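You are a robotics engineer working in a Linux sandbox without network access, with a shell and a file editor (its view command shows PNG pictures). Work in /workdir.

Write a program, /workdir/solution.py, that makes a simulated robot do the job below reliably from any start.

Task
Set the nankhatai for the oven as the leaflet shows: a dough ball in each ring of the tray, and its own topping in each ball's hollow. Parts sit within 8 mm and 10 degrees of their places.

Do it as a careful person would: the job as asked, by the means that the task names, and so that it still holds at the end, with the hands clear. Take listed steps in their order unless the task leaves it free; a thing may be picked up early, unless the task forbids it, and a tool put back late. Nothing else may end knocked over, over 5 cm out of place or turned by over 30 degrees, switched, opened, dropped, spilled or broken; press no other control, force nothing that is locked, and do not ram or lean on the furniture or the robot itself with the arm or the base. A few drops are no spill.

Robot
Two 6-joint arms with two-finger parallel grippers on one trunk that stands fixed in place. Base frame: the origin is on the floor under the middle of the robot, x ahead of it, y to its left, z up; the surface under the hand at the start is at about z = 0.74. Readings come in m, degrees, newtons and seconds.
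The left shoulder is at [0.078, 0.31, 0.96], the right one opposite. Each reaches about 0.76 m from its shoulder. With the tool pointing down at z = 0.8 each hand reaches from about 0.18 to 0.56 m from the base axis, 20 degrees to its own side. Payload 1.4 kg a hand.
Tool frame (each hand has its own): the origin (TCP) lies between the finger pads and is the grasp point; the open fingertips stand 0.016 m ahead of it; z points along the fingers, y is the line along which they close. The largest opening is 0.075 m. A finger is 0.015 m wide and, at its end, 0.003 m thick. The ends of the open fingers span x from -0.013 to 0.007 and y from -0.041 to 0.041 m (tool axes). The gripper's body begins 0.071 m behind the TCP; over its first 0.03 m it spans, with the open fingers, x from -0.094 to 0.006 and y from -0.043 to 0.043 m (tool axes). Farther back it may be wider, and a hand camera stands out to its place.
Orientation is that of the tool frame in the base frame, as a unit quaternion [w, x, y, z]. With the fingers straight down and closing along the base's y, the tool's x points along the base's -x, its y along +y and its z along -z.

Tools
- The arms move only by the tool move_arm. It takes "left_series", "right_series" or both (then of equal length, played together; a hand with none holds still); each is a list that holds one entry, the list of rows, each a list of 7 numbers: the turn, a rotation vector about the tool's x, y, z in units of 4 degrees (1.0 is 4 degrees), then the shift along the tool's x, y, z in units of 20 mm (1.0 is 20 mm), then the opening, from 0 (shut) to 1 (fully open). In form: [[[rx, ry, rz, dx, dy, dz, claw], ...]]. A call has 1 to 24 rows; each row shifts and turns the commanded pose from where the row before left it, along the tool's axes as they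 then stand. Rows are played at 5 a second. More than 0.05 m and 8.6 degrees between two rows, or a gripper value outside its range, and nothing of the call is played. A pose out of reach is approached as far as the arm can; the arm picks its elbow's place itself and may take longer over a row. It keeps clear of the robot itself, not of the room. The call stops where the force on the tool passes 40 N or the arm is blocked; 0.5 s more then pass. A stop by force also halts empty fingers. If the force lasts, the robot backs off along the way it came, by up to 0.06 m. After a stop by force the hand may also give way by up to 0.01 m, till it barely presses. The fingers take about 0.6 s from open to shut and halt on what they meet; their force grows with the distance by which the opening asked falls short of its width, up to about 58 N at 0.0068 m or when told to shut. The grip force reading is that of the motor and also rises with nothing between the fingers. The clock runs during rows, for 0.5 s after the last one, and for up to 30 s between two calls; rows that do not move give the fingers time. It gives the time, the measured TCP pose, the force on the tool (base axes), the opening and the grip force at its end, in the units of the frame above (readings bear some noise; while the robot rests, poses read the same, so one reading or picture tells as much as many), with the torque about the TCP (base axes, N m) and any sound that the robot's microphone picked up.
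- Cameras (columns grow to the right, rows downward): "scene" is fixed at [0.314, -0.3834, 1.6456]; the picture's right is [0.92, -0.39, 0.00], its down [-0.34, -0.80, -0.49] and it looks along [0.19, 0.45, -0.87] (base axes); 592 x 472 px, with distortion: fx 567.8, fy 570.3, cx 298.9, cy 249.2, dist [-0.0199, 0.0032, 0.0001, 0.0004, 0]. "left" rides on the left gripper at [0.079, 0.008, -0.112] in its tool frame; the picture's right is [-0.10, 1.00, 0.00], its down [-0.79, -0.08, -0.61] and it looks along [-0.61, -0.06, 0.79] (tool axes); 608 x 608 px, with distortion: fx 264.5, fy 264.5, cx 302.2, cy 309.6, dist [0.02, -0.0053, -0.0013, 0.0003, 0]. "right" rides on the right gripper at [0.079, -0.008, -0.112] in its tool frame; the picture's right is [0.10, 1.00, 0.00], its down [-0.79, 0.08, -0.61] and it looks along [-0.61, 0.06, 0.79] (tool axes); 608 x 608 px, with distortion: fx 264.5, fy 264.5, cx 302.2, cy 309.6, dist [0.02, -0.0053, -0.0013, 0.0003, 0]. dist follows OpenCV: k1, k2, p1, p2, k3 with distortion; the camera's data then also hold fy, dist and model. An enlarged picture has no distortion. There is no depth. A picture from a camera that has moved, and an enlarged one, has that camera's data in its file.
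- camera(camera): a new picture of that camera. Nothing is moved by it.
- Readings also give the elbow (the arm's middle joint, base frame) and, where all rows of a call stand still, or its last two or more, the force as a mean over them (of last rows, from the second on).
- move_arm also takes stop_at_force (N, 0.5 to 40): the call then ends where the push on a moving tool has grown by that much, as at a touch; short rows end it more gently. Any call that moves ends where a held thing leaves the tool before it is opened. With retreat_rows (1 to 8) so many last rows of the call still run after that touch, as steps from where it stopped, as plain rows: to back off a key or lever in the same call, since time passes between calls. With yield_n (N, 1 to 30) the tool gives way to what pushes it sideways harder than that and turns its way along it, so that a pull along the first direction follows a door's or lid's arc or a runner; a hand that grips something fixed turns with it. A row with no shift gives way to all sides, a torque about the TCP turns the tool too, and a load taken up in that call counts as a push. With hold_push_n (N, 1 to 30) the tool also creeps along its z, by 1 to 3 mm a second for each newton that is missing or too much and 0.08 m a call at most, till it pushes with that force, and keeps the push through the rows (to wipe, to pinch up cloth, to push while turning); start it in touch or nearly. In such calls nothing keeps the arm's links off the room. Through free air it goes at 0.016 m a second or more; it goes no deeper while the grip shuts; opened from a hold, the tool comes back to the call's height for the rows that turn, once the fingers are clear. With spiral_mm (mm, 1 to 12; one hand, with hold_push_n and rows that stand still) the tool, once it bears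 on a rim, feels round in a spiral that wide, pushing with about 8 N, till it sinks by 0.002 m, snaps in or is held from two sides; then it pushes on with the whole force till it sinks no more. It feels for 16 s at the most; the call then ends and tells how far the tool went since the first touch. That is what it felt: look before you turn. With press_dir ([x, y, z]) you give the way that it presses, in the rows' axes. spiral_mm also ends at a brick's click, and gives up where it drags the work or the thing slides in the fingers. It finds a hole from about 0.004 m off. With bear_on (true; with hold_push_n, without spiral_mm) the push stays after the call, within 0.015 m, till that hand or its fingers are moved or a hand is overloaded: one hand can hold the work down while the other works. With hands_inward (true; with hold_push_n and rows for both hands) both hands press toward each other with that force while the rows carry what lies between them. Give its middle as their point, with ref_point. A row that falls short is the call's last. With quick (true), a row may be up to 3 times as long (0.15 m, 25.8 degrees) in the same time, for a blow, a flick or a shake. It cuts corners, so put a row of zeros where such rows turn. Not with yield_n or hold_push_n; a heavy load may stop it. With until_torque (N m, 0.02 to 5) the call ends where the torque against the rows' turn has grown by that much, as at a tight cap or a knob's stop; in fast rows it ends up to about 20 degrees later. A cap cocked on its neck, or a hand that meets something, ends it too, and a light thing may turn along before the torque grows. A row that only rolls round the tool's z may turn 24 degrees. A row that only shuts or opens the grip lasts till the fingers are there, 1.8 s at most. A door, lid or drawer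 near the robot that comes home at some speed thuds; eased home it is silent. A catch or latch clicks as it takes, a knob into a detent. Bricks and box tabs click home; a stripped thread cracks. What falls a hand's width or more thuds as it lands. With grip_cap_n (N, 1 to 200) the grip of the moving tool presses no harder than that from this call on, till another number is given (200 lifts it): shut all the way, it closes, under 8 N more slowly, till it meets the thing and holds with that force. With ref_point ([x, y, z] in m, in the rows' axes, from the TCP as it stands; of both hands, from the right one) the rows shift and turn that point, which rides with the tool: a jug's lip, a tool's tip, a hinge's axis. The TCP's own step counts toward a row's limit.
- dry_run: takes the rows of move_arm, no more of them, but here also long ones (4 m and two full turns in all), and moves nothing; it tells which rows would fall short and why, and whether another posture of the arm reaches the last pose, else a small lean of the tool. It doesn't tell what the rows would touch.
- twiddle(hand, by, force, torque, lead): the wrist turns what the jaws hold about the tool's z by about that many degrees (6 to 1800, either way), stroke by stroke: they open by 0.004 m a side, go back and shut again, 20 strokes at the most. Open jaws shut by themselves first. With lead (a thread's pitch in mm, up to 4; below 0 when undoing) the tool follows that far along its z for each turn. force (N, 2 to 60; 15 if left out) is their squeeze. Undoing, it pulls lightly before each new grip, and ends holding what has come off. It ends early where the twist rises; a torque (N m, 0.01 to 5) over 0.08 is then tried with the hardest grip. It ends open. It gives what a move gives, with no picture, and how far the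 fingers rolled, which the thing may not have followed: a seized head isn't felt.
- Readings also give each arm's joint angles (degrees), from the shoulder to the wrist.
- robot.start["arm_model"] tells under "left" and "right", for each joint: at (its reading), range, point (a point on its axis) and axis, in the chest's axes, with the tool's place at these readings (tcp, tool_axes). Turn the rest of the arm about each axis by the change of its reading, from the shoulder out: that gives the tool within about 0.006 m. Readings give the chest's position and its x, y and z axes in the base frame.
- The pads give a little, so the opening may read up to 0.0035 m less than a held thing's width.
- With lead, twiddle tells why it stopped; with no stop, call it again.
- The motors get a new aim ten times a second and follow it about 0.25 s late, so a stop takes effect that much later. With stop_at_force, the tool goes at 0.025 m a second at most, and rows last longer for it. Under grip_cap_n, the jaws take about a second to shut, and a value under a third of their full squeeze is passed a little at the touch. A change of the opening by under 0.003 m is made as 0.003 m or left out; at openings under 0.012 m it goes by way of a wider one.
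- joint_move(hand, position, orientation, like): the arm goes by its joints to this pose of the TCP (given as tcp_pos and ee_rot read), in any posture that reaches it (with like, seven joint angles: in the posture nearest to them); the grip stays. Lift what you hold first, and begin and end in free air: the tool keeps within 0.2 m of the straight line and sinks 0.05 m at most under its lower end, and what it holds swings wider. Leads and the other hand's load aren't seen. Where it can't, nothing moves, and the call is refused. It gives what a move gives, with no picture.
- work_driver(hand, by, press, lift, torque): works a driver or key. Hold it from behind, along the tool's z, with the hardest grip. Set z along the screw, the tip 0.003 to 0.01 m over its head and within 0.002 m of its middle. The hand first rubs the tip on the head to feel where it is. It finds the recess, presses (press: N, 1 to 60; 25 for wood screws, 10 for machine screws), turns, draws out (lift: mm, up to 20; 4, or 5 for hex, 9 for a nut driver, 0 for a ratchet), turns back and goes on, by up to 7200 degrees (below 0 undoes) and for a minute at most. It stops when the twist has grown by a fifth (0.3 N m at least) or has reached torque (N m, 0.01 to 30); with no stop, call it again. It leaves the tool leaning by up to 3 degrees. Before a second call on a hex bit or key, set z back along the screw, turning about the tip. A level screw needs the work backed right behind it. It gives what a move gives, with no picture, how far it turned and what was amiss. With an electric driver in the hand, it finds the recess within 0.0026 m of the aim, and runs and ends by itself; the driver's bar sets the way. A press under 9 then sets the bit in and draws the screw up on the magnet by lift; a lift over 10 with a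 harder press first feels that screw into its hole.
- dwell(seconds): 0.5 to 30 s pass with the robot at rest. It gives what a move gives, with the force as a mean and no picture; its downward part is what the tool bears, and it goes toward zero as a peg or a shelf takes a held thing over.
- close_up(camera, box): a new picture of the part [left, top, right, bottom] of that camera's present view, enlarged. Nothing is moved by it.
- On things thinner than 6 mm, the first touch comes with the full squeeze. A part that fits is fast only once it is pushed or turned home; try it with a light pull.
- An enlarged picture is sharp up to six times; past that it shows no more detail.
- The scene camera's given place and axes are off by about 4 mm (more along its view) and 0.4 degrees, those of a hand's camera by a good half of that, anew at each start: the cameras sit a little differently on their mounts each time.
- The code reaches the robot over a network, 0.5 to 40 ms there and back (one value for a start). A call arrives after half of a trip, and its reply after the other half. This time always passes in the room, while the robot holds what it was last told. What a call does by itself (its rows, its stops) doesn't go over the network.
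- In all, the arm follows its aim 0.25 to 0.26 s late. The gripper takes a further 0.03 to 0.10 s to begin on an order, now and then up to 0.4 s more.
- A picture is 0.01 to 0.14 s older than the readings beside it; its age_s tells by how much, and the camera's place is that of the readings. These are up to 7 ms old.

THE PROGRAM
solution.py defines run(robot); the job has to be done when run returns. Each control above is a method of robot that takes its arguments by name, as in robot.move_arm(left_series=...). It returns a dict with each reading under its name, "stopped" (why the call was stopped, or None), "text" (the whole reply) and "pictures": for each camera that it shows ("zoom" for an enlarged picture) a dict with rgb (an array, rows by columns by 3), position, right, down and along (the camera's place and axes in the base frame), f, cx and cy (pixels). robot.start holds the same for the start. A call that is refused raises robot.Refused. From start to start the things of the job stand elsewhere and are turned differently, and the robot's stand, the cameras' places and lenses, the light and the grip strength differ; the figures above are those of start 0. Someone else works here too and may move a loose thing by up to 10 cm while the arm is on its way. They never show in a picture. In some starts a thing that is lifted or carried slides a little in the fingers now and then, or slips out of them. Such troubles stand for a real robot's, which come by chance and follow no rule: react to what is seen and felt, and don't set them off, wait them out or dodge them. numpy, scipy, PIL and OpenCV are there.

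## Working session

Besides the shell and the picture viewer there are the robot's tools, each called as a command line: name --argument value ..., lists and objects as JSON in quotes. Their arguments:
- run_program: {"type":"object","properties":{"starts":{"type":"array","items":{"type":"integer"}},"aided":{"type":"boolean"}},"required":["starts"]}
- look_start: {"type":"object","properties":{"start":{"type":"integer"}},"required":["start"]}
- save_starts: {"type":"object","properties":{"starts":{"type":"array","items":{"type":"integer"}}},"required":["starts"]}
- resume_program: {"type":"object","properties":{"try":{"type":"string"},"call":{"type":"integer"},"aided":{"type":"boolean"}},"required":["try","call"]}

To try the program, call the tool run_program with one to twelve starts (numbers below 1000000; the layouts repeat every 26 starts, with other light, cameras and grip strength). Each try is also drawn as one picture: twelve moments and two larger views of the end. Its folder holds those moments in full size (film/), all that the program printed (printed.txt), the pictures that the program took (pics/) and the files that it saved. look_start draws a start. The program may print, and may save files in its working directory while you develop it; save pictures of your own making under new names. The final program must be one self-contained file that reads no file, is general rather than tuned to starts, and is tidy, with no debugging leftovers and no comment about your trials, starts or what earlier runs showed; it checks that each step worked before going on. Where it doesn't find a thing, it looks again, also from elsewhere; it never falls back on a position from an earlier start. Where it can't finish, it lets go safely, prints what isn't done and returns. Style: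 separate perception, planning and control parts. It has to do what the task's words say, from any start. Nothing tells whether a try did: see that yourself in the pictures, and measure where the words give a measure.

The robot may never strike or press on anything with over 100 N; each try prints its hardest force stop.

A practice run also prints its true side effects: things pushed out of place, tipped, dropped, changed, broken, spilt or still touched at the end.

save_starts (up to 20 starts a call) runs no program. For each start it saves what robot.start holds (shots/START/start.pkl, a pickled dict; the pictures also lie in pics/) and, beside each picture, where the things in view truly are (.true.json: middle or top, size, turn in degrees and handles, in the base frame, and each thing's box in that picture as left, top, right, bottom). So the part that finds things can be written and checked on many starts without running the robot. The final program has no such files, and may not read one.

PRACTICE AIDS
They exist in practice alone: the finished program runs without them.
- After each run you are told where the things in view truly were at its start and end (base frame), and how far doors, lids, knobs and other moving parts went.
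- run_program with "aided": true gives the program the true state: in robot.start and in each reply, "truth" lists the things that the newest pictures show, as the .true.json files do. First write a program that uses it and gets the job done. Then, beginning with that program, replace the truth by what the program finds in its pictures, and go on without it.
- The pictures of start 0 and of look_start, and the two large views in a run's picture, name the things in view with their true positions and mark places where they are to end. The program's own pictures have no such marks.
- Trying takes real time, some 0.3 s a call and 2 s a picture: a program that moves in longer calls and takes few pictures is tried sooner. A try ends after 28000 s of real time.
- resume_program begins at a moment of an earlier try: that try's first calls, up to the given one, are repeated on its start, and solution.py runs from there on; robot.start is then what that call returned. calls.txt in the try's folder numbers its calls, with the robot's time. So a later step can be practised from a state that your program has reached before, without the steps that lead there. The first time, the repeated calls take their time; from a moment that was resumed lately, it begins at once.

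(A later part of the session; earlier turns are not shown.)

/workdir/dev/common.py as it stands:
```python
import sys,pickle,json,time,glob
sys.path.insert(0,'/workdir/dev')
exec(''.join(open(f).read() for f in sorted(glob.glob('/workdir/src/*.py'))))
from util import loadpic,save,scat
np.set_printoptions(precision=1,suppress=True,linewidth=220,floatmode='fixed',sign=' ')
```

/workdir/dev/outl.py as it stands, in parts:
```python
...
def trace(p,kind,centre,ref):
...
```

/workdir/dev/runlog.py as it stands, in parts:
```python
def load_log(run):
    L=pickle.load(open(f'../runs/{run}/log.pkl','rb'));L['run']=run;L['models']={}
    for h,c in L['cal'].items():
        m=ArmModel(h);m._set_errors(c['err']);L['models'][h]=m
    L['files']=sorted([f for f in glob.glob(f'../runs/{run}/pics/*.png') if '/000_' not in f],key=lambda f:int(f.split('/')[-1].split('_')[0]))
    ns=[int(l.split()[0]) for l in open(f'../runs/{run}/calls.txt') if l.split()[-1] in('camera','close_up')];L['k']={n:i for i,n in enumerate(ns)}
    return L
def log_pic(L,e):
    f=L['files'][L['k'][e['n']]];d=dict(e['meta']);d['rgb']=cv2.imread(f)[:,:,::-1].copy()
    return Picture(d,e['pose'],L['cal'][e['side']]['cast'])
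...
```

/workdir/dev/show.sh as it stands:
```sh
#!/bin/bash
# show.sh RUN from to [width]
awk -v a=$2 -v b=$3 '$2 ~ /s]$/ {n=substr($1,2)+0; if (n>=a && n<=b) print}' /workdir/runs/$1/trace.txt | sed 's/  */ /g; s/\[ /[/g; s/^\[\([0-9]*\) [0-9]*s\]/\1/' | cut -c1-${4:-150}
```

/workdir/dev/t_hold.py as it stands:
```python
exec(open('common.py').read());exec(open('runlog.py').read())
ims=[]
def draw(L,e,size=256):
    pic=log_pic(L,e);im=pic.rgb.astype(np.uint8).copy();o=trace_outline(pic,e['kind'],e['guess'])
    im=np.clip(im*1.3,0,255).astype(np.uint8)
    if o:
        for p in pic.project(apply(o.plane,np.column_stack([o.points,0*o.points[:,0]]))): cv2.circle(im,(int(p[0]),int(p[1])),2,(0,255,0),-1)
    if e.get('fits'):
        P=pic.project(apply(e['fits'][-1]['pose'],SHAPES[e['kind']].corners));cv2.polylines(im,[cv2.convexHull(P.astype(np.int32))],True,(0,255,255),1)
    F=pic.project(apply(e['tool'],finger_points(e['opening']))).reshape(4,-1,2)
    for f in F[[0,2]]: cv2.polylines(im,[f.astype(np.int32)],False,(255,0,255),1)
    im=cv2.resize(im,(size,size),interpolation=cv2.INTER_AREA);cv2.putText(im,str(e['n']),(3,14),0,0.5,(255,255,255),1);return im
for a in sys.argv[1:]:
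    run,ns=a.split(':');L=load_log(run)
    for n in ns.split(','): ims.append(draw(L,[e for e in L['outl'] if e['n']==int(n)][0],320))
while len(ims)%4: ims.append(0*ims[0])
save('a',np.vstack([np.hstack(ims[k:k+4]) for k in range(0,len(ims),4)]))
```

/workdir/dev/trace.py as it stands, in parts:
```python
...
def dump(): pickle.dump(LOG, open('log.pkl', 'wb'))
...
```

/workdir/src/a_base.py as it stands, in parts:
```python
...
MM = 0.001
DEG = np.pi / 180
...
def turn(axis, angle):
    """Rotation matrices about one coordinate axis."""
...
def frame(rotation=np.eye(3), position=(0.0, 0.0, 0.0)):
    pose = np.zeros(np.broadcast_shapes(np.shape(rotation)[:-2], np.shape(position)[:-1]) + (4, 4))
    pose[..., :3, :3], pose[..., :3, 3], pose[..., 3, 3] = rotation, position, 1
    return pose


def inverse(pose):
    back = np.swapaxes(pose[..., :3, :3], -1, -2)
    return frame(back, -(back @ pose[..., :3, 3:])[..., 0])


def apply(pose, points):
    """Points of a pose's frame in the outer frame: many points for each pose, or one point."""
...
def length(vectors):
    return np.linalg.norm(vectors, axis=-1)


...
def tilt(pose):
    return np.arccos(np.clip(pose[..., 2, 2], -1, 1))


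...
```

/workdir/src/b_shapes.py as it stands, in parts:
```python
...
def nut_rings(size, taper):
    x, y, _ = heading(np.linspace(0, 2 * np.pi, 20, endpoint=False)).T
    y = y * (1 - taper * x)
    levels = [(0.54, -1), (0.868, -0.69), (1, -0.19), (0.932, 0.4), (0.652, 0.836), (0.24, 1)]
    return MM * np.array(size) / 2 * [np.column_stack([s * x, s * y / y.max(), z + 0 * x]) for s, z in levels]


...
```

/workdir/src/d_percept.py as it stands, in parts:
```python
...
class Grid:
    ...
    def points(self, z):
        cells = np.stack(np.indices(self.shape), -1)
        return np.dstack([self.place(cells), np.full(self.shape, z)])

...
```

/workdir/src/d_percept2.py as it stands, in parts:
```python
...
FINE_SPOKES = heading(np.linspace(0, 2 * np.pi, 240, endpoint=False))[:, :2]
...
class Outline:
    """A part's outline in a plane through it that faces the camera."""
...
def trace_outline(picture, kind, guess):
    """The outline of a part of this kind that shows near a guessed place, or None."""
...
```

```bash
cd /workdir && dev/show.sh 026_start19 765 1030 170 | grep -v "opening"
```

```text
765 inspect pistachio [473.0 167.1 763.0] t0 yaw-90 19 | err [-45.6 -291.8 11.0] true t180 dyaw -163 PLACE off [-1.9 -1.0 -0.0] turn 0.0 ring 6
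772 inspect pistachio [611.3 -90.4 749.3] t36 yaw-54 26 | err [92.4 -549.4 -2.7] true t180 dyaw -127 
772 PLAN pistachio right w20.2 gap6.0 y32 p28 r-27 r1.91 -> ring 8 [476.4 -2.3 763.0] t1 yaw-90 y-3 p44 r3 drop 0.9 risk 2.02 2.0s
772 FREEING ('right', 'w15.8', 'y75 p48 r-0', 'r1.15', '[540.0 -150.0 755.5] t36 yaw-79', 'risk 1.47')
774 remeasure pistachio CHANGED BAD | err [92.4 -549.4 -2.7] true t180 dyaw -127
775 TRANSFER FAILED
781 inspect pistachio [611.2 -90.0 749.2] t35 yaw-54 24 | err [92.3 -549.1 -2.8] true t180 dyaw -127 
781 PLAN pistachio right w20.2 gap6.0 y35 p26 r-26 r1.93 -> ring 8 [476.4 -2.3 763.0] t0 yaw-90 y1 p44 r4 drop 1.4 risk 2.06 1.7s
781 FREEING ('right', 'w17.3', 'y60 p39 r-0', 'r1.01', '[540.0 -150.0 755.5] t35 yaw-79', 'risk 1.29')
783 remeasure pistachio [1.2 -0.7 -1.6] ok | err [93.5 -549.8 -4.4] true t180 dyaw -127
788 settle True calls 5 miss [0.6 0.2 1.0] rot [0.3 -0.0 0.2] elbow 63 F [-5.5, -1.1, 0.9]
792 hold [0.0 0.0 0.0] [0.0 0.0 0.0] BAD,BAD w15.7/6.0N t35 | err [95.0 -550.6 -4.4] true t180 dyaw -127
793 slip stop
797 hold LOST [0.0 0.0 0.0] [0.0 0.0 0.0] BAD,BAD w14.6/0.1N t36 | err [17.2 -607.2 15.5] true t180 dyaw -152
799 hold [0.0 0.0 0.0] [0.0 0.0 0.0] BAD,BAD w14.6/0.1N t36 | err [16.9 -607.9 24.6] true t180 dyaw -152
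801 no outline pistachio [614.3 -91.7 769.8]
801 hold LOST [0.0 0.0 0.0] [0.0 0.0 0.0] w14.6/0.1N t35 | err [95.4 -550.8 17.8] true t180 dyaw -127
803 TRANSFER FAILED
829 observe: gone [] new ['almo(644,100,748)0.62', 'almo(629,-335,753)0.52']
829 survey False [[192.0, 192.0], [229.0, 230.0]] almo(645,-44)0.70 card(612,167)0.92 card(613,81)0.92 card(612,-4)0.91 almo(441,-43)0.71 rose(543,167)0.92 rose(545,81)0.
840 inspect pistachio [610.5 -89.6 745.5] t1 yaw-64 1,8,BAD5,29 | err [91.6 -548.6 -6.5] true t180 dyaw -137 
840 PLAN NONE pistachio
840 FREEING ('right', 'w16.4', 'y70 p34 r-0', 'r1.83', '[540.0 -150.0 753.0] t1 yaw-89', 'risk 2.09')
842 remeasure pistachio [0.3 -0.0 -0.3] ok | err [91.9 -548.6 -6.7] true t180 dyaw -137
846 settle True calls 4 miss [0.3 -0.0 0.6] rot [-0.2 0.1 -0.0] elbow 46 F [-7.6, -2.2, 1.1]
853 TRANSFER FAILED
858 inspect pistachio [612.3 -85.6 745.0] t0 yaw-84 11 | err [93.4 -544.6 -7.0] true t180 dyaw -157 
858 PLAN pistachio right w11.6 gap6.0 y95 p32 r-21 r1.41 -> ring 8 [476.4 -2.3 763.0] t0 yaw-90 y89 p32 r-21 drop 0.8 risk 1.51 1.7s
858 FREEING ('right', 'w12.3', 'y80 p45 r0', 'r1.15', '[540.0 -150.0 753.0] t0 yaw-109', 'risk 1.45')
860 remeasure pistachio [0.3 -0.1 0.8] ok | err [93.7 -544.8 -6.2] true t180 dyaw -157
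864 settle True calls 4 miss [-0.1 0.1 -0.1] rot [-0.2 0.1 -0.0] elbow 47 F [-6.8, -1.0, 0.7]
866 hold [0.0 0.0 0.0] [0.0 0.0 0.0] BAD,BAD w11.8/1.5N t0 | err [93.1 -544.7 -6.2] true t180 dyaw -157
870 hold [-0.3 -0.1 -0.9] [0.1 -0.0 0.0] ok w11.8/1.0N t0 | err [18.7 -607.6 9.2] true t180 dyaw 179
871 settle True calls 1 miss [0.7 -1.0 -0.5] rot [-0.3 -0.1 -0.4] elbow 104 F [-3.2, 0.2, 1.9]
878 inspect pistachio [540.0 -152.6 753.0] t0 yaw-109 12 | err [21.1 -611.6 1.0] true t180 dyaw 178 
878 PLAN pistachio right w11.4 gap9.0 y71 p18 r-0 r0.16 -> ring 8 [476.4 -2.3 763.0] t0 yaw-90 y90 p18 r-0 drop 1.3 risk 0.26 1.1s
880 remeasure pistachio [0.1 0.4 0.0] ok | err [21.2 -611.2 1.0] true t180 dyaw 178
885 settle True calls 5 miss [-0.6 1.3 -1.3] rot [0.6 0.4 0.1] elbow 70 F [-4.4, -1.7, 0.4]
887 hold [-0.4 -0.0 -0.3] [-0.4 -1.0 0.8] ok w10.6/3.2N t1 | err [19.8 -610.9 0.8] true t180 dyaw 179
891 hold [0.0 -0.0 -0.0] [0.1 0.1 0.0] ok w10.6/2.6N t27 | err [-101.8 -462.1 85.2] true t180 dyaw -116
894 hold [-0.0 0.0 0.0] [0.0 -0.0 -0.1] ok w10.6/3.0N t1 | err [-43.6 -461.0 23.7] true t180 dyaw -163
896 settle True calls 2 miss [0.1 0.2 0.8] rot [0.3 0.1 -0.0] elbow 68 F [-3.7, -1.9, 0.7]
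903 inspect pistachio [476.8 -2.1 763.0] t0 yaw-90 13 | err [-42.0 -461.1 11.0] true t180 dyaw -163 PLACE off [0.4 0.2 -0.0] turn 0.3 ring 8
909 inspect pistachio [517.1 458.2 753.3] t156 yaw74 14 | err [-1.2 -0.7 1.3] true t180 dyaw 1 
909 PLAN pistachio left w11.6 gap6.0 y-106 p-40 r2 r0.56 -> ring None [360.0 180.0 750.0] t89 yaw-137 y-73 p50 r-7 drop 0.8 risk 4.98 1.5s
912 remeasure pistachio [0.7 1.2 -0.6] ok | err [-0.5 0.4 0.7] true t180 dyaw 1
920 settle False calls 8 miss [0.4 0.7 3.5] rot [0.9 0.3 -0.1] elbow 99 F [-3.8, 0.0, 6.1]
921 TRANSFER FAILED
928 inspect pistachio [515.8 461.4 753.5] t149 yaw74 8,15 | err [-2.5 1.5 1.5] true t180 dyaw 1 
928 PLAN pistachio left w20.2 gap4.5 y-16 p50 r2 r0.89 -> ring None [330.0 510.0 746.0] t57 yaw-161 y108 p-42 r-6 drop 4.8 risk 4.56 1.8s
928 FREEING ('left', 'w11.6', 'y75 p13 r-0', 'r0.25', '[510.0 450.0 753.5] t149 yaw49', 'risk 0.30')
931 remeasure pistachio [1.6 -0.8 -2.0] ok | err [-0.9 0.7 -0.5] true t180 dyaw 1
932 settle True calls 1 miss [-0.5 -0.5 0.4] rot [-0.4 -0.2 0.2] elbow 67 F [-4.1, -1.5, 1.4]
934 hold [0.2 1.0 0.8] [-1.1 0.3 -2.1] ok w10.6/3.5N t149 | err [0.4 0.9 -0.7] true t166 dyaw 1
938 hold [0.1 0.1 0.0] [-0.1 0.1 -0.0] ok w10.6/2.8N t149 | err [-0.0 1.4 -1.0] true t166 dyaw 1
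940 settle True calls 2 miss [0.9 0.1 0.4] rot [0.4 -0.2 0.2] elbow 75 F [-4.3, -1.4, 1.1]
947 inspect pistachio [507.7 452.3 753.4] t156 yaw48 16 | err [-2.6 2.4 1.4] true t180 dyaw 2 
947 PLAN pistachio left w20.2 gap6.0 y137 p-43 r-2 r1.00 -> ring None [360.0 360.0 746.0] t63 yaw-136 y-47 p50 r1 drop 0.9 risk 4.98 2.0s
947 FREEING None
950 remeasure pistachio [1.8 -1.3 -1.2] ok | err [-0.8 1.0 0.1] true t180 dyaw 2
958 settle False calls 8 miss [1.2 0.5 3.3] rot [-1.4 -0.6 0.1] elbow 96 F [-2.4, -1.6, 5.5]
959 TRANSFER FAILED
968 inspect pistachio [508.2 452.7 753.4] t153 yaw44 5,6,14 | err [-2.1 2.7 1.4] true t180 dyaw -2 
968 PLAN pistachio left w11.5 gap6.0 y45 p50 r-18 r0.94 -> ring None [480.0 450.0 758.0] t83 yaw-146 y133 p-36 r11 drop 1.0 risk 4.79 2.0s
968 FREEING None
970 remeasure pistachio [1.7 -1.7 -2.3] ok | err [-0.4 1.0 -0.9] true t180 dyaw -2
973 settle True calls 3 miss [0.4 -0.1 0.5] rot [0.1 -0.2 -0.0] elbow 127 F [-2.1, -0.9, 2.6]
977 hold [0.1 0.2 -0.2] [-1.5 0.1 0.9] ok w10.0/4.4N t154 | err [-0.2 1.1 -1.2] true t175 dyaw -1
982 hold [0.0 -0.0 -0.1] [-0.0 -0.0 0.0] ok w10.0/4.4N t82 | err [-1.1 0.6 -0.8] true t90 dyaw 17
983 settle True calls 1 miss [0.4 1.1 1.2] rot [-0.5 -0.2 0.2] elbow 83 F [-0.6, -1.3, 1.1]
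987 no outline pistachio [480.4 451.2 760.0]
988 observe: gone ['pist(480,451,760)0.89'] new ['pist(498,440,753)0.89']
988 inspect pistachio [480.4 451.2 760.0] GONE | err [-17.9 12.2 8.0] true t180 dyaw -15
1000 inspect pistachio [495.6 439.4 753.5] t150 yaw-127 3,4,8,9 | err [-2.8 0.5 1.5] true t180 dyaw 1 
1000 PLAN pistachio left w20.2 gap4.5 y-37 p49 r-0 r0.87 -> ring None [300.0 210.0 746.0] t65 yaw-37 y53 p-36 r1 drop 2.7 risk 4.79 1.4s
1002 remeasure pistachio CHANGED ok | err [-2.8 0.5 1.5] true t180 dyaw 1
1003 TRANSFER FAILED
1014 inspect pistachio [496.4 438.2 753.6] t145 yaw-127 8,6,4,0 | err [-1.9 -0.8 1.6] true t180 dyaw 0 
1014 PLAN pistachio left w20.2 gap6.0 y143 p-45 r2 r0.87 -> ring None [360.0 390.0 746.1] t54 yaw-166 y103 p46 r3 drop 4.3 risk 4.38 2.1s
1014 FREEING None
1017 remeasure pistachio [1.4 2.5 -1.2] ok | err [-0.5 1.7 0.4] true t180 dyaw 0
1025 settle False calls 8 miss [2.5 1.0 7.2] rot [-0.9 -1.3 -0.1] elbow 105 F [-7.0, -4.1, 14.1]
1026 TRANSFER FAILED
```

```bash
cd /workdir/dev && python - <<'E'
import pickle
L=pickle.load(open('../runs/026_start19/log.pkl','rb'))
print([o['n'] for o in L['outl'] if 903<o['n']<=1017 and not o['held']])
print([o['n'] for o in L['outl'] if 1340<o['n']<=1460 and not o['held']])
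E
cat t_refit.py
```

```text
[906, 909, 912, 923, 926, 928, 931, 944, 947, 950, 961, 964, 966, 968, 970, 987, 990, 993, 995, 998, 1000, 1002, 1005, 1008, 1010, 1012, 1014, 1017]
[1346, 1349, 1351, 1353, 1355, 1358, 1377, 1380, 1382, 1385, 1387, 1389, 1391, 1394, 1407, 1410, 1412, 1415, 1417, 1419, 1421, 1424, 1443, 1446, 1448, 1450, 1452, 1454, 1457, 1460]
exec(open('common.py').read());exec(open('runlog.py').read())
# re-run the multi-view fits that failed
for run in sys.argv[1:]:
    L=load_log(run);O=L['outl']
    for i,e in enumerate(O):
        for f in e.get('fits',[]):
            if f['count']>1 and not f['matches']:
                es=[x for x in O[:i+1] if x['ok'] and x['kind']==e['kind']][-f['count']:]
                os=[trace_outline(log_pic(L,x),x['kind'],x['guess']) for x in es]
                r=fit_part(SHAPES[e['kind']],os,f['guess']);m=[t for t in e['truth'] if e['kind'] in t['name']]
                p=(L['off']@r.pose)[:3,3];t=min(m,key=lambda t:length(p-t['centre'])) if m else None
                print(run,e['n'],e['kind'],f['count'],r.matches,'lead %.0f'%r.lead,'t%.0f'%(tilt(r.pose)/DEG),r.pose[:3,3]*1000,t and ((p-t['centre'])*1000,t['tilt']))
```

```bash
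cd /workdir/dev && python t_hold.py 026_start19:906,909,912,923,926,928,944,947,1346,1349,1351,1353
```

```text
(no output)
```

View /workdir/viz/a.png

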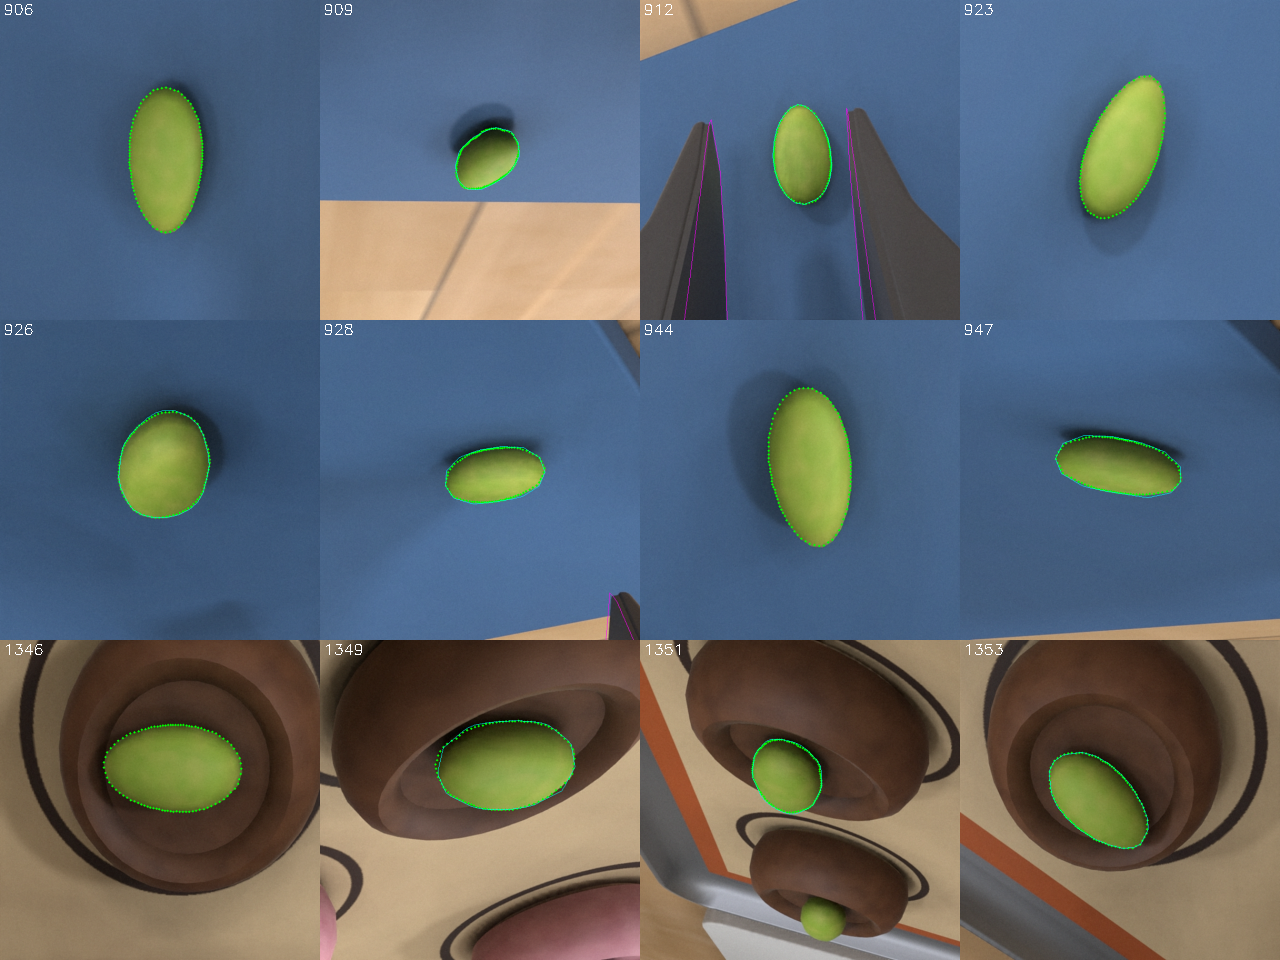

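```bash
cd /workdir/dev && python - <<'E'
import pickle,glob,collections
for f in sorted(glob.glob('../runs/02[3-6]*/log.pkl')):
    L=pickle.load(open(f,'rb'));c=collections.Counter()
    for e in L['outl']:
        for t in e['truth']:
            if any(k in t['name'] for k in('pist','almond','cherry')) and t['tilt'] in(0,180): c[(t['name'][:9],tuple(round(1000*x,1) for x in t['size']))]+=1
    print(f.split('/')[2],dict(c))
E
python - <<'E'
import pickle
L=pickle.load(open('/workdir/runs/026_start19/log.pkl','rb'))
for e in L['outl']:
    if e['n'] in (909,1349,765): print([t for t in e['truth'] if 'pist' in t['name']])
E
```

```text
023_start0 {('whole alm', (24.0, 14.0, 9.0)): 491, ('candied c', (18.0, 18.0, 14.0)): 619, ('pistachio', (20.0, 11.0, 10.0)): 205}
023_start1 {('whole alm', (24.0, 14.0, 9.0)): 796, ('candied c', (18.0, 18.0, 14.0)): 885, ('pistachio', (20.0, 11.0, 10.0)): 296}
023_start11 {('whole alm', (24.0, 14.0, 9.0)): 969, ('candied c', (18.0, 18.0, 14.0)): 769, ('pistachio', (20.0, 11.0, 10.0)): 321}
023_start18 {('whole alm', (24.0, 14.0, 9.0)): 627, ('candied c', (18.0, 18.0, 14.0)): 574, ('pistachio', (20.0, 11.0, 10.0)): 309}
023_start2 {('whole alm', (24.0, 14.0, 9.0)): 802, ('candied c', (18.0, 18.0, 14.0)): 502, ('pistachio', (20.0, 11.0, 10.0)): 298}
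023_start3 {('whole alm', (24.0, 14.0, 9.0)): 917, ('candied c', (18.0, 18.0, 14.0)): 888, ('pistachio', (20.0, 11.0, 10.0)): 311}
023_start6 {('whole alm', (24.0, 14.0, 9.0)): 913, ('candied c', (18.0, 18.0, 14.0)): 929, ('pistachio', (20.0, 11.0, 10.0)): 309}
023_start7 {('whole alm', (24.0, 14.0, 9.0)): 806, ('candied c', (18.0, 18.0, 14.0)): 622, ('pistachio', (20.0, 11.0, 10.0)): 141}
026_start1 {('whole alm', (24.0, 14.0, 9.0)): 1097, ('candied c', (18.0, 18.0, 14.0)): 1154, ('pistachio', (20.0, 11.0, 10.0)): 399}
026_start11 {('whole alm', (24.0, 14.0, 9.0)): 678, ('candied c', (18.0, 18.0, 14.0)): 667, ('pistachio', (20.0, 11.0, 10.0)): 228}
026_start13 {('whole alm', (24.0, 14.0, 9.0)): 894, ('candied c', (18.0, 18.0, 14.0)): 899, ('pistachio', (20.0, 11.0, 10.0)): 295}
026_start14 {('whole alm', (24.0, 14.0, 9.0)): 1143, ('candied c', (18.0, 18.0, 14.0)): 800, ('pistachio', (20.0, 11.0, 10.0)): 393}
026_start19 {('whole alm', (24.0, 14.0, 9.0)): 967, ('candied c', (18.0, 18.0, 14.0)): 1148, ('pistachio', (20.0, 11.0, 10.0)): 210}
026_start23 {('whole alm', (24.0, 14.0, 9.0)): 1201, ('candied c', (18.0, 18.0, 14.0)): 1237, ('pistachio', (20.0, 11.0, 10.0)): 194}
026_start3 {('whole alm', (24.0, 14.0, 9.0)): 1018, ('candied c', (18.0, 18.0, 14.0)): 1033, ('pistachio', (20.0, 11.0, 10.0)): 340}
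026_start6 {('whole alm', (24.0, 14.0, 9.0)): 642, ('candied c', (18.0, 18.0, 14.0)): 649, ('pistachio', (20.0, 11.0, 10.0)): 216}
026_start7 {('whole alm', (24.0, 14.0, 9.0)): 680, ('candied c', (18.0, 18.0, 14.0)): 565, ('pistachio', (20.0, 11.0, 10.0)): 101}
026_start8 {('whole alm', (24.0, 14.0, 9.0)): 993, ('candied c', (18.0, 18.0, 14.0)): 868, ('pistachio', (20.0, 11.0, 10.0)): 289}
[{'name': 'pistachio kernel', 'centre': [0.515, 0.453, 0.752], 'size': [0.02, 0.011, 0.01], 'yaw': 73.0, 'tilt': 180, 'foot_top_z': [0.747, 0.757]}]
[{'name': 'pistachio kernel', 'centre': [0.515, 0.453, 0.752], 'size': [0.02, 0.011, 0.01], 'yaw': 73.0, 'tilt': 180, 'foot_top_z': [0.747, 0.757]}]
[{'name': 'pistachio kernel', 'centre': [0.47, 0.077, 0.762], 'size': [0.02, 0.011, 0.01], 'yaw': -93.0, 'tilt': 0, 'foot_top_z': [0.757, 0.767]}, {'name': 'pistachio kernel', 'centre': [0.473, -0.009, 0.762], 'size': [0.02, 0.011, 0.01], 'yaw': -90.0, 'tilt': 0, 'foot_top_z': [0.757, 0.767]}]
```

```bash
cd /workdir/dev && cat > bench_collect.py <<'E'
# collects the outlines of every inspection, with the truth where it is listed
exec(open('common.py').read());exec(open('runlog.py').read())
from multiprocessing import Pool
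def collect(run):
    L=load_log(run);O=L['outl'];res=[]
    ends={}
    for line in open(f'../runs/{run}/trace.txt'):
        w=line.split()
        if len(w)>2 and w[2]=='inspect': ends[int(w[0][1:])]=line
    prev=0
    for n in sorted(ends):
        es=[e for e in O if prev<e['n']<=n and not e['held']];prev=n
        last=[e for e in es if e.get('fits') and e['fits'][-1]['count']>1]
        if not last: continue
        e=last[-1];es=[x for x in es if x['ok'] and x['kind']==e['kind'] and np.allclose(x['guess'],e['guess']) and x['n']<=e['n'] and not(x.get('fits') and x['fits'][-1]['count']==1)]
        os=[trace_outline(log_pic(L,x),x['kind'],x['guess']) for x in es]
        if e['kind']!='cherry':
            for o in os: o.patch=None
        f=e['fits'][-1];p=(L['off']@f['pose'])[:3,3]
        m=[t for x in es for t in x['truth'] if e['kind'] in t['name'] and length(p-t['centre'])<0.012]
        res.append(dict(run=run,n=n,ns=[x['n'] for x in es],kind=e['kind'],outlines=[vars(o) for o in os],guess=f['guess'],pose=f['pose'],truth=m[-1] if m else None,off=L['off'],line=ends[n],table=L['table'][:2]))
    return res
if __name__=='__main__':
    with Pool(8) as p: R=sum(p.map(collect,sys.argv[2:]),[])
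    pickle.dump(R,open(sys.argv[1],'wb'));print(len(R),Counter((r['kind'],r['truth'] is not None) for r in R))
E
nproc; time python bench_collect.py bench26.pkl $(cd ../runs; ls -d 026*)
```

```text
2
722 Counter({('almond', True): 171, ('pistachio', False): 109, ('pistachio', True): 89, ('cherry', True): 88, ('rose', True): 77, ('cardamom', True): 71, ('cocoa', True): 57, ('cocoa', False): 44, ('almond', False): 16})
real	0m55.326s
user	1m27.997s
sys	0m14.681s
```

```bash
cd /workdir/dev && cat > t_inst.py <<'E'
exec(open('common.py').read())
R=pickle.load(open('bench26.pkl','rb'))
kind=sys.argv[1]
base={'pistachio':((20.2,11.45,10.0),0.105),'almond':((23.4,13.85,8.9),0.28)}[kind]
for r in R:
    t=r['truth']
    if r['kind']!=kind or not t or t['tilt'] not in(0,180): continue
    os=[Outline(**o) for o in r['outlines']];n=len(os)
    R0=inverse(r['off'])[:3,:3]@turn(2,t['yaw']*DEG)@turn(0,t['tilt']*DEG)
    def res(x):
        C=nut_rings(np.array(base[0])+x[4:7],base[1]+x[7]/10).reshape(-1,3)
        P=frame(turn(2,x[3]*DEG)@R0,r['pose'][:3,3]+x[:3]*MM);out=[]
        for i,o in enumerate(os):
            l=apply(inverse(o.plane)@P,C);fl=l[:,:2]*o.distance/(o.distance+l[:,2:])+x[8+2*i:10+2*i]*MM
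            g=(o.points@FINE_SPOKES.T-(FINE_SPOKES@fl.T).max(1)).max(1)/(0.12*MM);out.append(np.sign(g)*np.sqrt(0.5*np.log1p(g*g)))
        return np.r_[np.concatenate(out),x[8:]/0.7,x[4:8]/1.5,x[:3]/8]
    s=least_squares(res,np.zeros(8+2*n),diff_step=None,x_scale=1,max_nfev=40)
    print(r['run'][4:],r['n'],n,'true t%d'%t['tilt'],np.round(np.array(t['centre'])*1000),'fit t%.0f'%(tilt(r['pose'])/DEG),'size',np.array(base[0])+s.x[4:7],'taper %.2f'%(base[1]+s.x[7]/10),'cost %.0f'%(2*s.cost))
E
python t_inst.py pistachio | sed 's/  */ /g'
```

```text
start1 902 2 true t0 [ 465.0 -296.0 753.0] fit t0 size [ 20.3 11.5 10.1] taper 0.11 cost 9
start1 927 3 true t0 [399.0 -21.0 762.0] fit t1 size [ 20.5 11.6 9.9] taper 0.10 cost 30
start1 2011 2 true t0 [403.0 -20.0 762.0] fit t1 size [ 20.4 11.6 10.0] taper 0.10 cost 11
start11 913 2 true t0 [ 606.0 -170.0 753.0] fit t2 size [ 20.1 11.4 10.1] taper 0.11 cost 10
start11 941 2 true t0 [ 447.0 101.0 762.0] fit t1 size [ 20.3 11.5 10.1] taper 0.11 cost 5
start13 536 2 true t180 [ 372.0 -125.0 745.0] fit t179 size [ 20.3 11.6 10.2] taper 0.09 cost 21
start13 553 2 true t180 [ 372.0 -125.0 745.0] fit t180 size [ 20.3 11.5 10.2] taper 0.11 cost 6
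start13 584 3 true t0 [ 329.0 -271.0 745.0] fit t1 size [ 20.3 11.5 10.1] taper 0.10 cost 42
start13 597 2 true t0 [ 329.0 -271.0 745.0] fit t1 size [ 20.4 11.6 10.2] taper 0.10 cost 6
start13 627 2 true t0 [ 452.0 135.0 762.0] fit t2 size [ 20.5 11.6 9.9] taper 0.10 cost 17
start19 909 2 true t180 [ 515.0 453.0 752.0] fit t156 size [ 20.1 11.4 8.8] taper 0.08 cost 20
start19 928 3 true t180 [ 515.0 454.0 752.0] fit t149 size [ 20.2 11.5 8.8] taper 0.09 cost 12
start19 947 2 true t180 [ 507.0 444.0 752.0] fit t156 size [ 20.2 11.5 8.8] taper 0.09 cost 8
start19 968 4 true t180 [ 507.0 444.0 752.0] fit t153 size [ 20.1 11.4 8.9] taper 0.10 cost 24
start19 1000 5 true t180 [ 495.0 433.0 752.0] fit t150 size [ 20.2 11.5 8.8] taper 0.09 cost 26
start19 1014 5 true t180 [ 495.0 433.0 752.0] fit t145 size [ 20.2 11.5 8.8] taper 0.10 cost 25
start19 1064 5 true t180 [ 495.0 433.0 752.0] fit t20 size [ 20.2 11.5 8.9] taper 0.10 cost 26
start19 1092 4 true t180 [ 473.0 74.0 762.0] fit t151 size [ 20.4 11.7 8.8] taper 0.09 cost 33
start19 1120 4 true t180 [ 473.0 77.0 762.0] fit t159 size [ 20.5 11.7 8.8] taper 0.10 cost 44
start19 1145 3 true t180 [ 355.0 84.0 744.0] fit t159 size [ 20.3 11.5 8.8] taper 0.08 cost 14
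start19 1181 2 true t180 [ 299.0 313.0 744.0] fit t168 size [ 20.3 11.6 8.9] taper 0.10 cost 12
start19 1249 5 true t0 [ 274.0 516.0 744.0] fit t157 size [ 20.2 11.6 9.0] taper 0.10 cost 122
start19 1267 2 true t0 [ 274.0 516.0 744.0] fit t173 size [ 20.4 11.6 9.8] taper 0.10 cost 39
start19 1308 5 true t0 [ 274.0 516.0 744.0] fit t26 size [ 20.2 11.5 9.1] taper 0.10 cost 65
start19 1355 5 true t0 [ 470.0 77.0 762.0] fit t25 size [ 20.4 11.6 9.0] taper 0.09 cost 35
start19 1391 5 true t0 [ 471.0 77.0 762.0] fit t165 size [ 20.4 11.7 8.9] taper 0.09 cost 38
start19 1421 5 true t0 [ 471.0 77.0 762.0] fit t27 size [ 20.4 11.6 9.0] taper 0.10 cost 29
start19 1452 5 true t0 [ 477.0 76.0 762.0] fit t27 size [ 20.4 11.7 9.0] taper 0.10 cost 27
start19 1471 5 true t0 [ 477.0 76.0 762.0] fit t27 size [ 20.5 11.6 8.9] taper 0.11 cost 44
start19 1496 5 true t0 [ 477.0 76.0 762.0] fit t2 size [ 20.4 11.7 9.0] taper 0.10 cost 22
start23 1033 3 true t0 [ 333.0 304.0 745.0] fit t1 size [ 20.2 11.5 10.3] taper 0.11 cost 58
start23 1064 2 true t0 [ 489.0 315.0 762.0] fit t0 size [ 20.4 11.6 9.7] taper 0.09 cost 25
start3 775 2 true t0 [ 506.0 -287.0 745.0] fit t0 size [ 20.2 11.5 10.1] taper 0.11 cost 6
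start3 800 3 true t0 [ 392.0 -263.0 745.0] fit t1 size [ 20.3 11.6 10.1] taper 0.10 cost 27
start3 823 2 true t0 [ 478.0 32.0 762.0] fit t0 size [ 20.3 11.6 10.2] taper 0.11 cost 7
start6 805 2 true t0 [ 563.0 -209.0 753.0] fit t2 size [ 20.1 11.4 10.1] taper 0.10 cost 7
start6 832 3 true t0 [ 473.0 39.0 762.0] fit t0 size [ 20.4 11.6 10.3] taper 0.10 cost 33
start7 708 2 true t0 [ 301.0 149.0 745.0] fit t1 size [ 20.3 11.5 10.1] taper 0.09 cost 10
start7 730 2 true t0 [ 551.0 146.0 762.0] fit t1 size [ 20.3 11.6 10.0] taper 0.08 cost 15
start7 735 2 true t180 [ 397.0 472.0 745.0] fit t179 size [ 20.3 11.6 10.0] taper 0.10 cost 5
start7 853 3 true t0 [301.0 -89.0 745.0] fit t2 size [ 20.2 11.6 10.2] taper 0.10 cost 37
start7 878 2 true t0 [ 637.0 151.0 762.0] fit t0 size [ 20.5 11.6 10.0] taper 0.10 cost 12
start8 619 2 true t0 [ 421.0 -218.0 745.0] fit t1 size [ 20.4 11.5 10.2] taper 0.10 cost 9
start8 641 2 true t0 [ 423.0 -217.0 745.0] fit t1 size [ 20.5 11.6 10.1] taper 0.10 cost 12
start8 796 2 true t0 [ 548.0 -252.0 745.0] fit t1 size [ 20.3 11.7 9.8] taper 0.11 cost 106
start8 817 2 true t0 [ 359.0 -216.0 745.0] fit t1 size [ 20.3 11.5 10.3] taper 0.11 cost 7
start8 829 2 true t0 [ 359.0 -216.0 745.0] fit t0 size [ 20.3 11.6 10.1] taper 0.11 cost 15
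start8 866 2 true t0 [ 359.0 -216.0 745.0] fit t2 size [ 20.3 11.5 10.2] taper 0.11 cost 14
start8 878 2 true t0 [ 359.0 -216.0 745.0] fit t1 size [ 20.3 11.5 10.2] taper 0.11 cost 7
start8 890 2 true t0 [ 359.0 -216.0 745.0] fit t1 size [ 20.2 11.6 10.1] taper 0.10 cost 13
start8 929 2 true t0 [ 359.0 -216.0 745.0] fit t1 size [ 20.2 11.5 10.2] taper 0.09 cost 26
start8 941 2 true t0 [ 359.0 -216.0 745.0] fit t1 size [ 20.3 11.6 10.1] taper 0.10 cost 9
start8 953 2 true t0 [ 359.0 -216.0 745.0] fit t1 size [ 20.3 11.6 10.1] taper 0.09 cost 14
start8 965 2 true t0 [ 359.0 -216.0 745.0] fit t1 size [ 20.3 11.6 10.2] taper 0.10 cost 7
start8 1095 2 true t0 [ 359.0 -216.0 745.0] fit t0 size [ 20.3 11.6 10.2] taper 0.11 cost 12
start8 1107 2 true t0 [ 359.0 -216.0 745.0] fit t1 size [ 20.2 11.5 10.1] taper 0.11 cost 16
start8 1119 2 true t0 [ 359.0 -216.0 745.0] fit t0 size [ 20.3 11.6 10.1] taper 0.11 cost 9
start8 1131 2 true t0 [ 359.0 -216.0 745.0] fit t0 size [ 20.2 11.5 10.1] taper 0.10 cost 8
start8 1144 2 true t0 [ 359.0 -216.0 745.0] fit t1 size [ 20.4 11.6 10.2] taper 0.11 cost 11
start8 1158 3 true t0 [ 359.0 -216.0 745.0] fit t0 size [ 20.2 11.6 10.5] taper 0.09 cost 28
start8 1171 2 true t0 [ 359.0 -216.0 745.0] fit t0 size [ 20.3 11.5 10.0] taper 0.11 cost 6
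start8 1183 2 true t0 [ 359.0 -216.0 745.0] fit t0 size [ 20.3 11.5 10.1] taper 0.11 cost 8
start8 1195 2 true t0 [ 359.0 -216.0 745.0] fit t0 size [ 20.3 11.6 10.4] taper 0.09 cost 24
start8 1334 2 true t0 [ 359.0 -216.0 745.0] fit t0 size [ 20.2 11.6 10.1] taper 0.10 cost 7
start8 1346 2 true t0 [ 359.0 -216.0 745.0] fit t0 size [ 20.3 11.5 10.2] taper 0.10 cost 8
start8 1358 2 true t0 [ 359.0 -216.0 745.0] fit t1 size [ 20.2 11.6 10.2] taper 0.09 cost 27
start8 1370 2 true t0 [ 359.0 -216.0 745.0] fit t0 size [ 20.3 11.7 10.1] taper 0.09 cost 7
start8 1382 2 true t0 [ 359.0 -216.0 745.0] fit t1 size [ 20.3 11.6 10.2] taper 0.10 cost 9
start8 1394 2 true t0 [ 359.0 -216.0 745.0] fit t0 size [ 20.2 11.5 10.2] taper 0.11 cost 13
start8 1406 2 true t0 [ 359.0 -216.0 745.0] fit t1 size [ 20.3 11.6 10.2] taper 0.09 cost 9
start8 1417 2 true t0 [ 359.0 -216.0 745.0] fit t0 size [ 20.3 11.6 10.1] taper 0.09 cost 5
start8 1428 2 true t0 [ 359.0 -216.0 745.0] fit t0 size [ 20.2 11.6 10.2] taper 0.08 cost 24
start8 1569 2 true t0 [ 359.0 -216.0 745.0] fit t1 size [ 20.2 11.6 10.2] taper 0.10 cost 21
start8 1580 2 true t0 [ 359.0 -216.0 745.0] fit t0 size [ 20.3 11.5 10.1] taper 0.11 cost 6
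start8 1591 2 true t0 [ 359.0 -216.0 745.0] fit t1 size [ 20.3 11.6 10.2] taper 0.12 cost 8
start8 1602 2 true t0 [ 359.0 -216.0 745.0] fit t0 size [ 20.3 11.5 10.1] taper 0.11 cost 8
start8 1613 2 true t0 [ 359.0 -216.0 745.0] fit t2 size [ 20.3 11.5 10.2] taper 0.11 cost 11
start8 1624 2 true t0 [ 359.0 -216.0 745.0] fit t0 size [ 20.2 11.6 10.3] taper 0.10 cost 24
start8 1635 2 true t0 [ 359.0 -216.0 745.0] fit t2 size [ 20.3 11.6 10.1] taper 0.11 cost 11
start8 1646 2 true t0 [ 359.0 -216.0 745.0] fit t0 size [ 20.3 11.6 10.1] taper 0.11 cost 5
start8 1657 2 true t0 [ 359.0 -216.0 745.0] fit t1 size [ 20.2 11.5 10.2] taper 0.11 cost 10
```

```bash
cd /workdir && dev/show.sh 026_start19 655 745 170; cat runs/026_start19/printed.txt | tail -5; ls runs/026_start19
```

```text
660 inspect pistachio [510.9 -152.2 753.6] t97 yaw152 29 | err [-0.0 0.8 0.6] true t98 dyaw 0 
660 PLAN pistachio left w10.0 gap9.0 y-28 p48 r-7 r0.33 -> ring None [510.0 450.0 757.6] t68 yaw-173 y-58 p-36 r22 drop 2.4 risk 2.67 3.1s
664 remeasure pistachio [1.1 -0.7 -0.4] ok | err [1.1 0.2 0.2] true t98 dyaw 0
669 settle True calls 5 miss [-0.6 0.1 0.4] rot [-0.4 0.4 -0.3] elbow 63 F [-2.7, 3.1, 0.8]
670 slip stop
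671 opening 8.7 -> 8.6 calls 2 2.2s grip 1.8
672 hold [11.5 -7.4 -2.4] [-4.9 -9.0 0.4] BAD,ok w8.6/1.8N t97 | err [12.0 -7.1 -2.1] true t98 dyaw 1
677 hold [0.1 0.1 0.0] [-0.1 -0.0 -0.0] ok w8.6/1.4N t103 | err [8.7 4.3 -11.4] true t104 dyaw 2
681 hold [-0.0 0.1 -0.0] [-0.1 0.1 0.0] ok w8.6/1.0N t68 | err [2.6 5.0 -13.4] true t67 dyaw -24
682 settle True calls 1 miss [-1.6 -0.1 0.2] rot [0.9 0.7 -0.3] elbow 59 F [-2.8, 1.1, 1.6]
683 opening 17.0 -> 16.6 calls 1 0.7s grip 0.2
687 observe: gone ['pist(508,450,758)0.97'] new ['pist(518,460,753)0.89']
687 inspect pistachio [508.3 450.0 758.5] GONE | err [-10.0 -8.9 6.5] true t180 dyaw 98
693 inspect pistachio [572.5 -308.1 745.5] t125 yaw167 28 | err [-40.6 -216.1 -1.5] true t35 dyaw -139 
693 PLAN pistachio right w20.2 gap6.0 y76 p26 r-4 r0.93 -> ring None [330.0 -120.0 746.1] t57 yaw-165 y105 p-43 r1 drop 1.3 risk 4.53 2.0s
693 FREEING ('right', 'w11.4', 'y-15 p20 r0', 'r0.40', '[540.0 -240.0 753.5] t125 yaw-168', 'risk 0.59')
695 remeasure pistachio [0.0 0.2 0.1] ok | err [-40.6 -215.9 -1.4] true t35 dyaw -139
700 settle True calls 5 miss [0.1 -0.9 0.5] rot [-0.1 0.0 -0.1] elbow 76 F [-3.8, -0.1, 1.4]
701 opening 10.1 -> 10.6 calls 1 0.7s grip 1.5
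702 hold [0.0 0.2 -0.1] [-1.6 0.9 -0.1] ok w10.6/1.5N t124 | err [-40.8 -216.3 -1.6] true t35 dyaw -139
706 hold [0.1 0.1 0.0] [-0.1 0.0 -0.1] ok w10.6/1.7N t124 | err [-75.6 -149.5 11.7] true t35 dyaw -114
708 settle True calls 2 miss [0.5 -0.7 0.6] rot [-0.6 -0.0 -0.3] elbow 88 F [-2.8, 0.0, 0.9]
709 opening 18.4 -> 18.6 calls 1 0.9s grip 0.1
715 inspect pistachio [539.9 -240.2 753.6] t98 yaw-168 28 | err [-73.1 -148.2 6.6] true t35 dyaw -114 
715 PLAN pistachio right w20.2 gap6.0 y104 p37 r-5 r1.08 -> ring None [330.0 180.0 745.9] t30 yaw34 y-54 p-31 r4 drop 2.5 risk 3.07 2.5s
715 FREEING None
717 remeasure pistachio [0.1 -0.0 -0.5] ok | err [-73.0 -148.2 6.1] true t35 dyaw -114
720 settle True calls 3 miss [-0.0 0.0 0.3] rot [-0.1 0.1 0.0] elbow 65 F [-4.4, 0.1, 0.9]
721 opening 18.9 -> 19.6 calls 1 0.9s grip 1.8
722 hold [-0.5 0.1 0.3] [0.2 -1.2 -0.1] ok w19.6/1.8N t98 | err [-73.3 -148.0 6.4] true t35 dyaw -114
726 hold [-0.1 0.1 0.1] [-0.1 0.1 -0.2] ok w19.6/2.2N t69 | err [-204.7 -267.3 143.9] true t180 dyaw -179
730 hold [0.0 0.0 -0.0] [-0.0 -0.0 -0.2] ok w19.6/2.3N t32 | err [-190.3 -278.3 5.2] true t180 dyaw -39
731 settle True calls 1 miss [-0.4 -0.5 -0.1] rot [0.1 0.3 -0.1] elbow 70 F [-2.0, -2.1, 1.3]
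732 opening 27.2 -> 27.6 calls 1 0.9s grip 0.0
739 inspect pistachio [331.6 175.5 745.0] t0 yaw34 18 | err [-187.0 -283.3 -7.0] true t180 dyaw -39 
739 PLAN pistachio left w11.4 gap9.0 y34 p-0 r-0 r0.08 -> ring 6 [475.0 168.1 763.0] t0 yaw-90 y-90 p-0 r-0 drop 2.0 risk 0.14 1.6s
741 remeasure pistachio [0.4 0.5 0.4] ok | err [-186.6 -282.8 -6.6] true t180 dyaw -39
744 settle True calls 3 miss [-0.8 -0.1 0.8] rot [-0.1 -0.1 -0.4] elbow 119 F [-2.8, 1.1, 0.7]
745 opening 10.1 -> 10.6 calls 1 0.9s grip 1.8
the left arm was stopped: it fell short of its aim
all parts are in place
calls.txt
film
film.png
log.pkl
pics
printed.txt
solution.py
trace.txt
```

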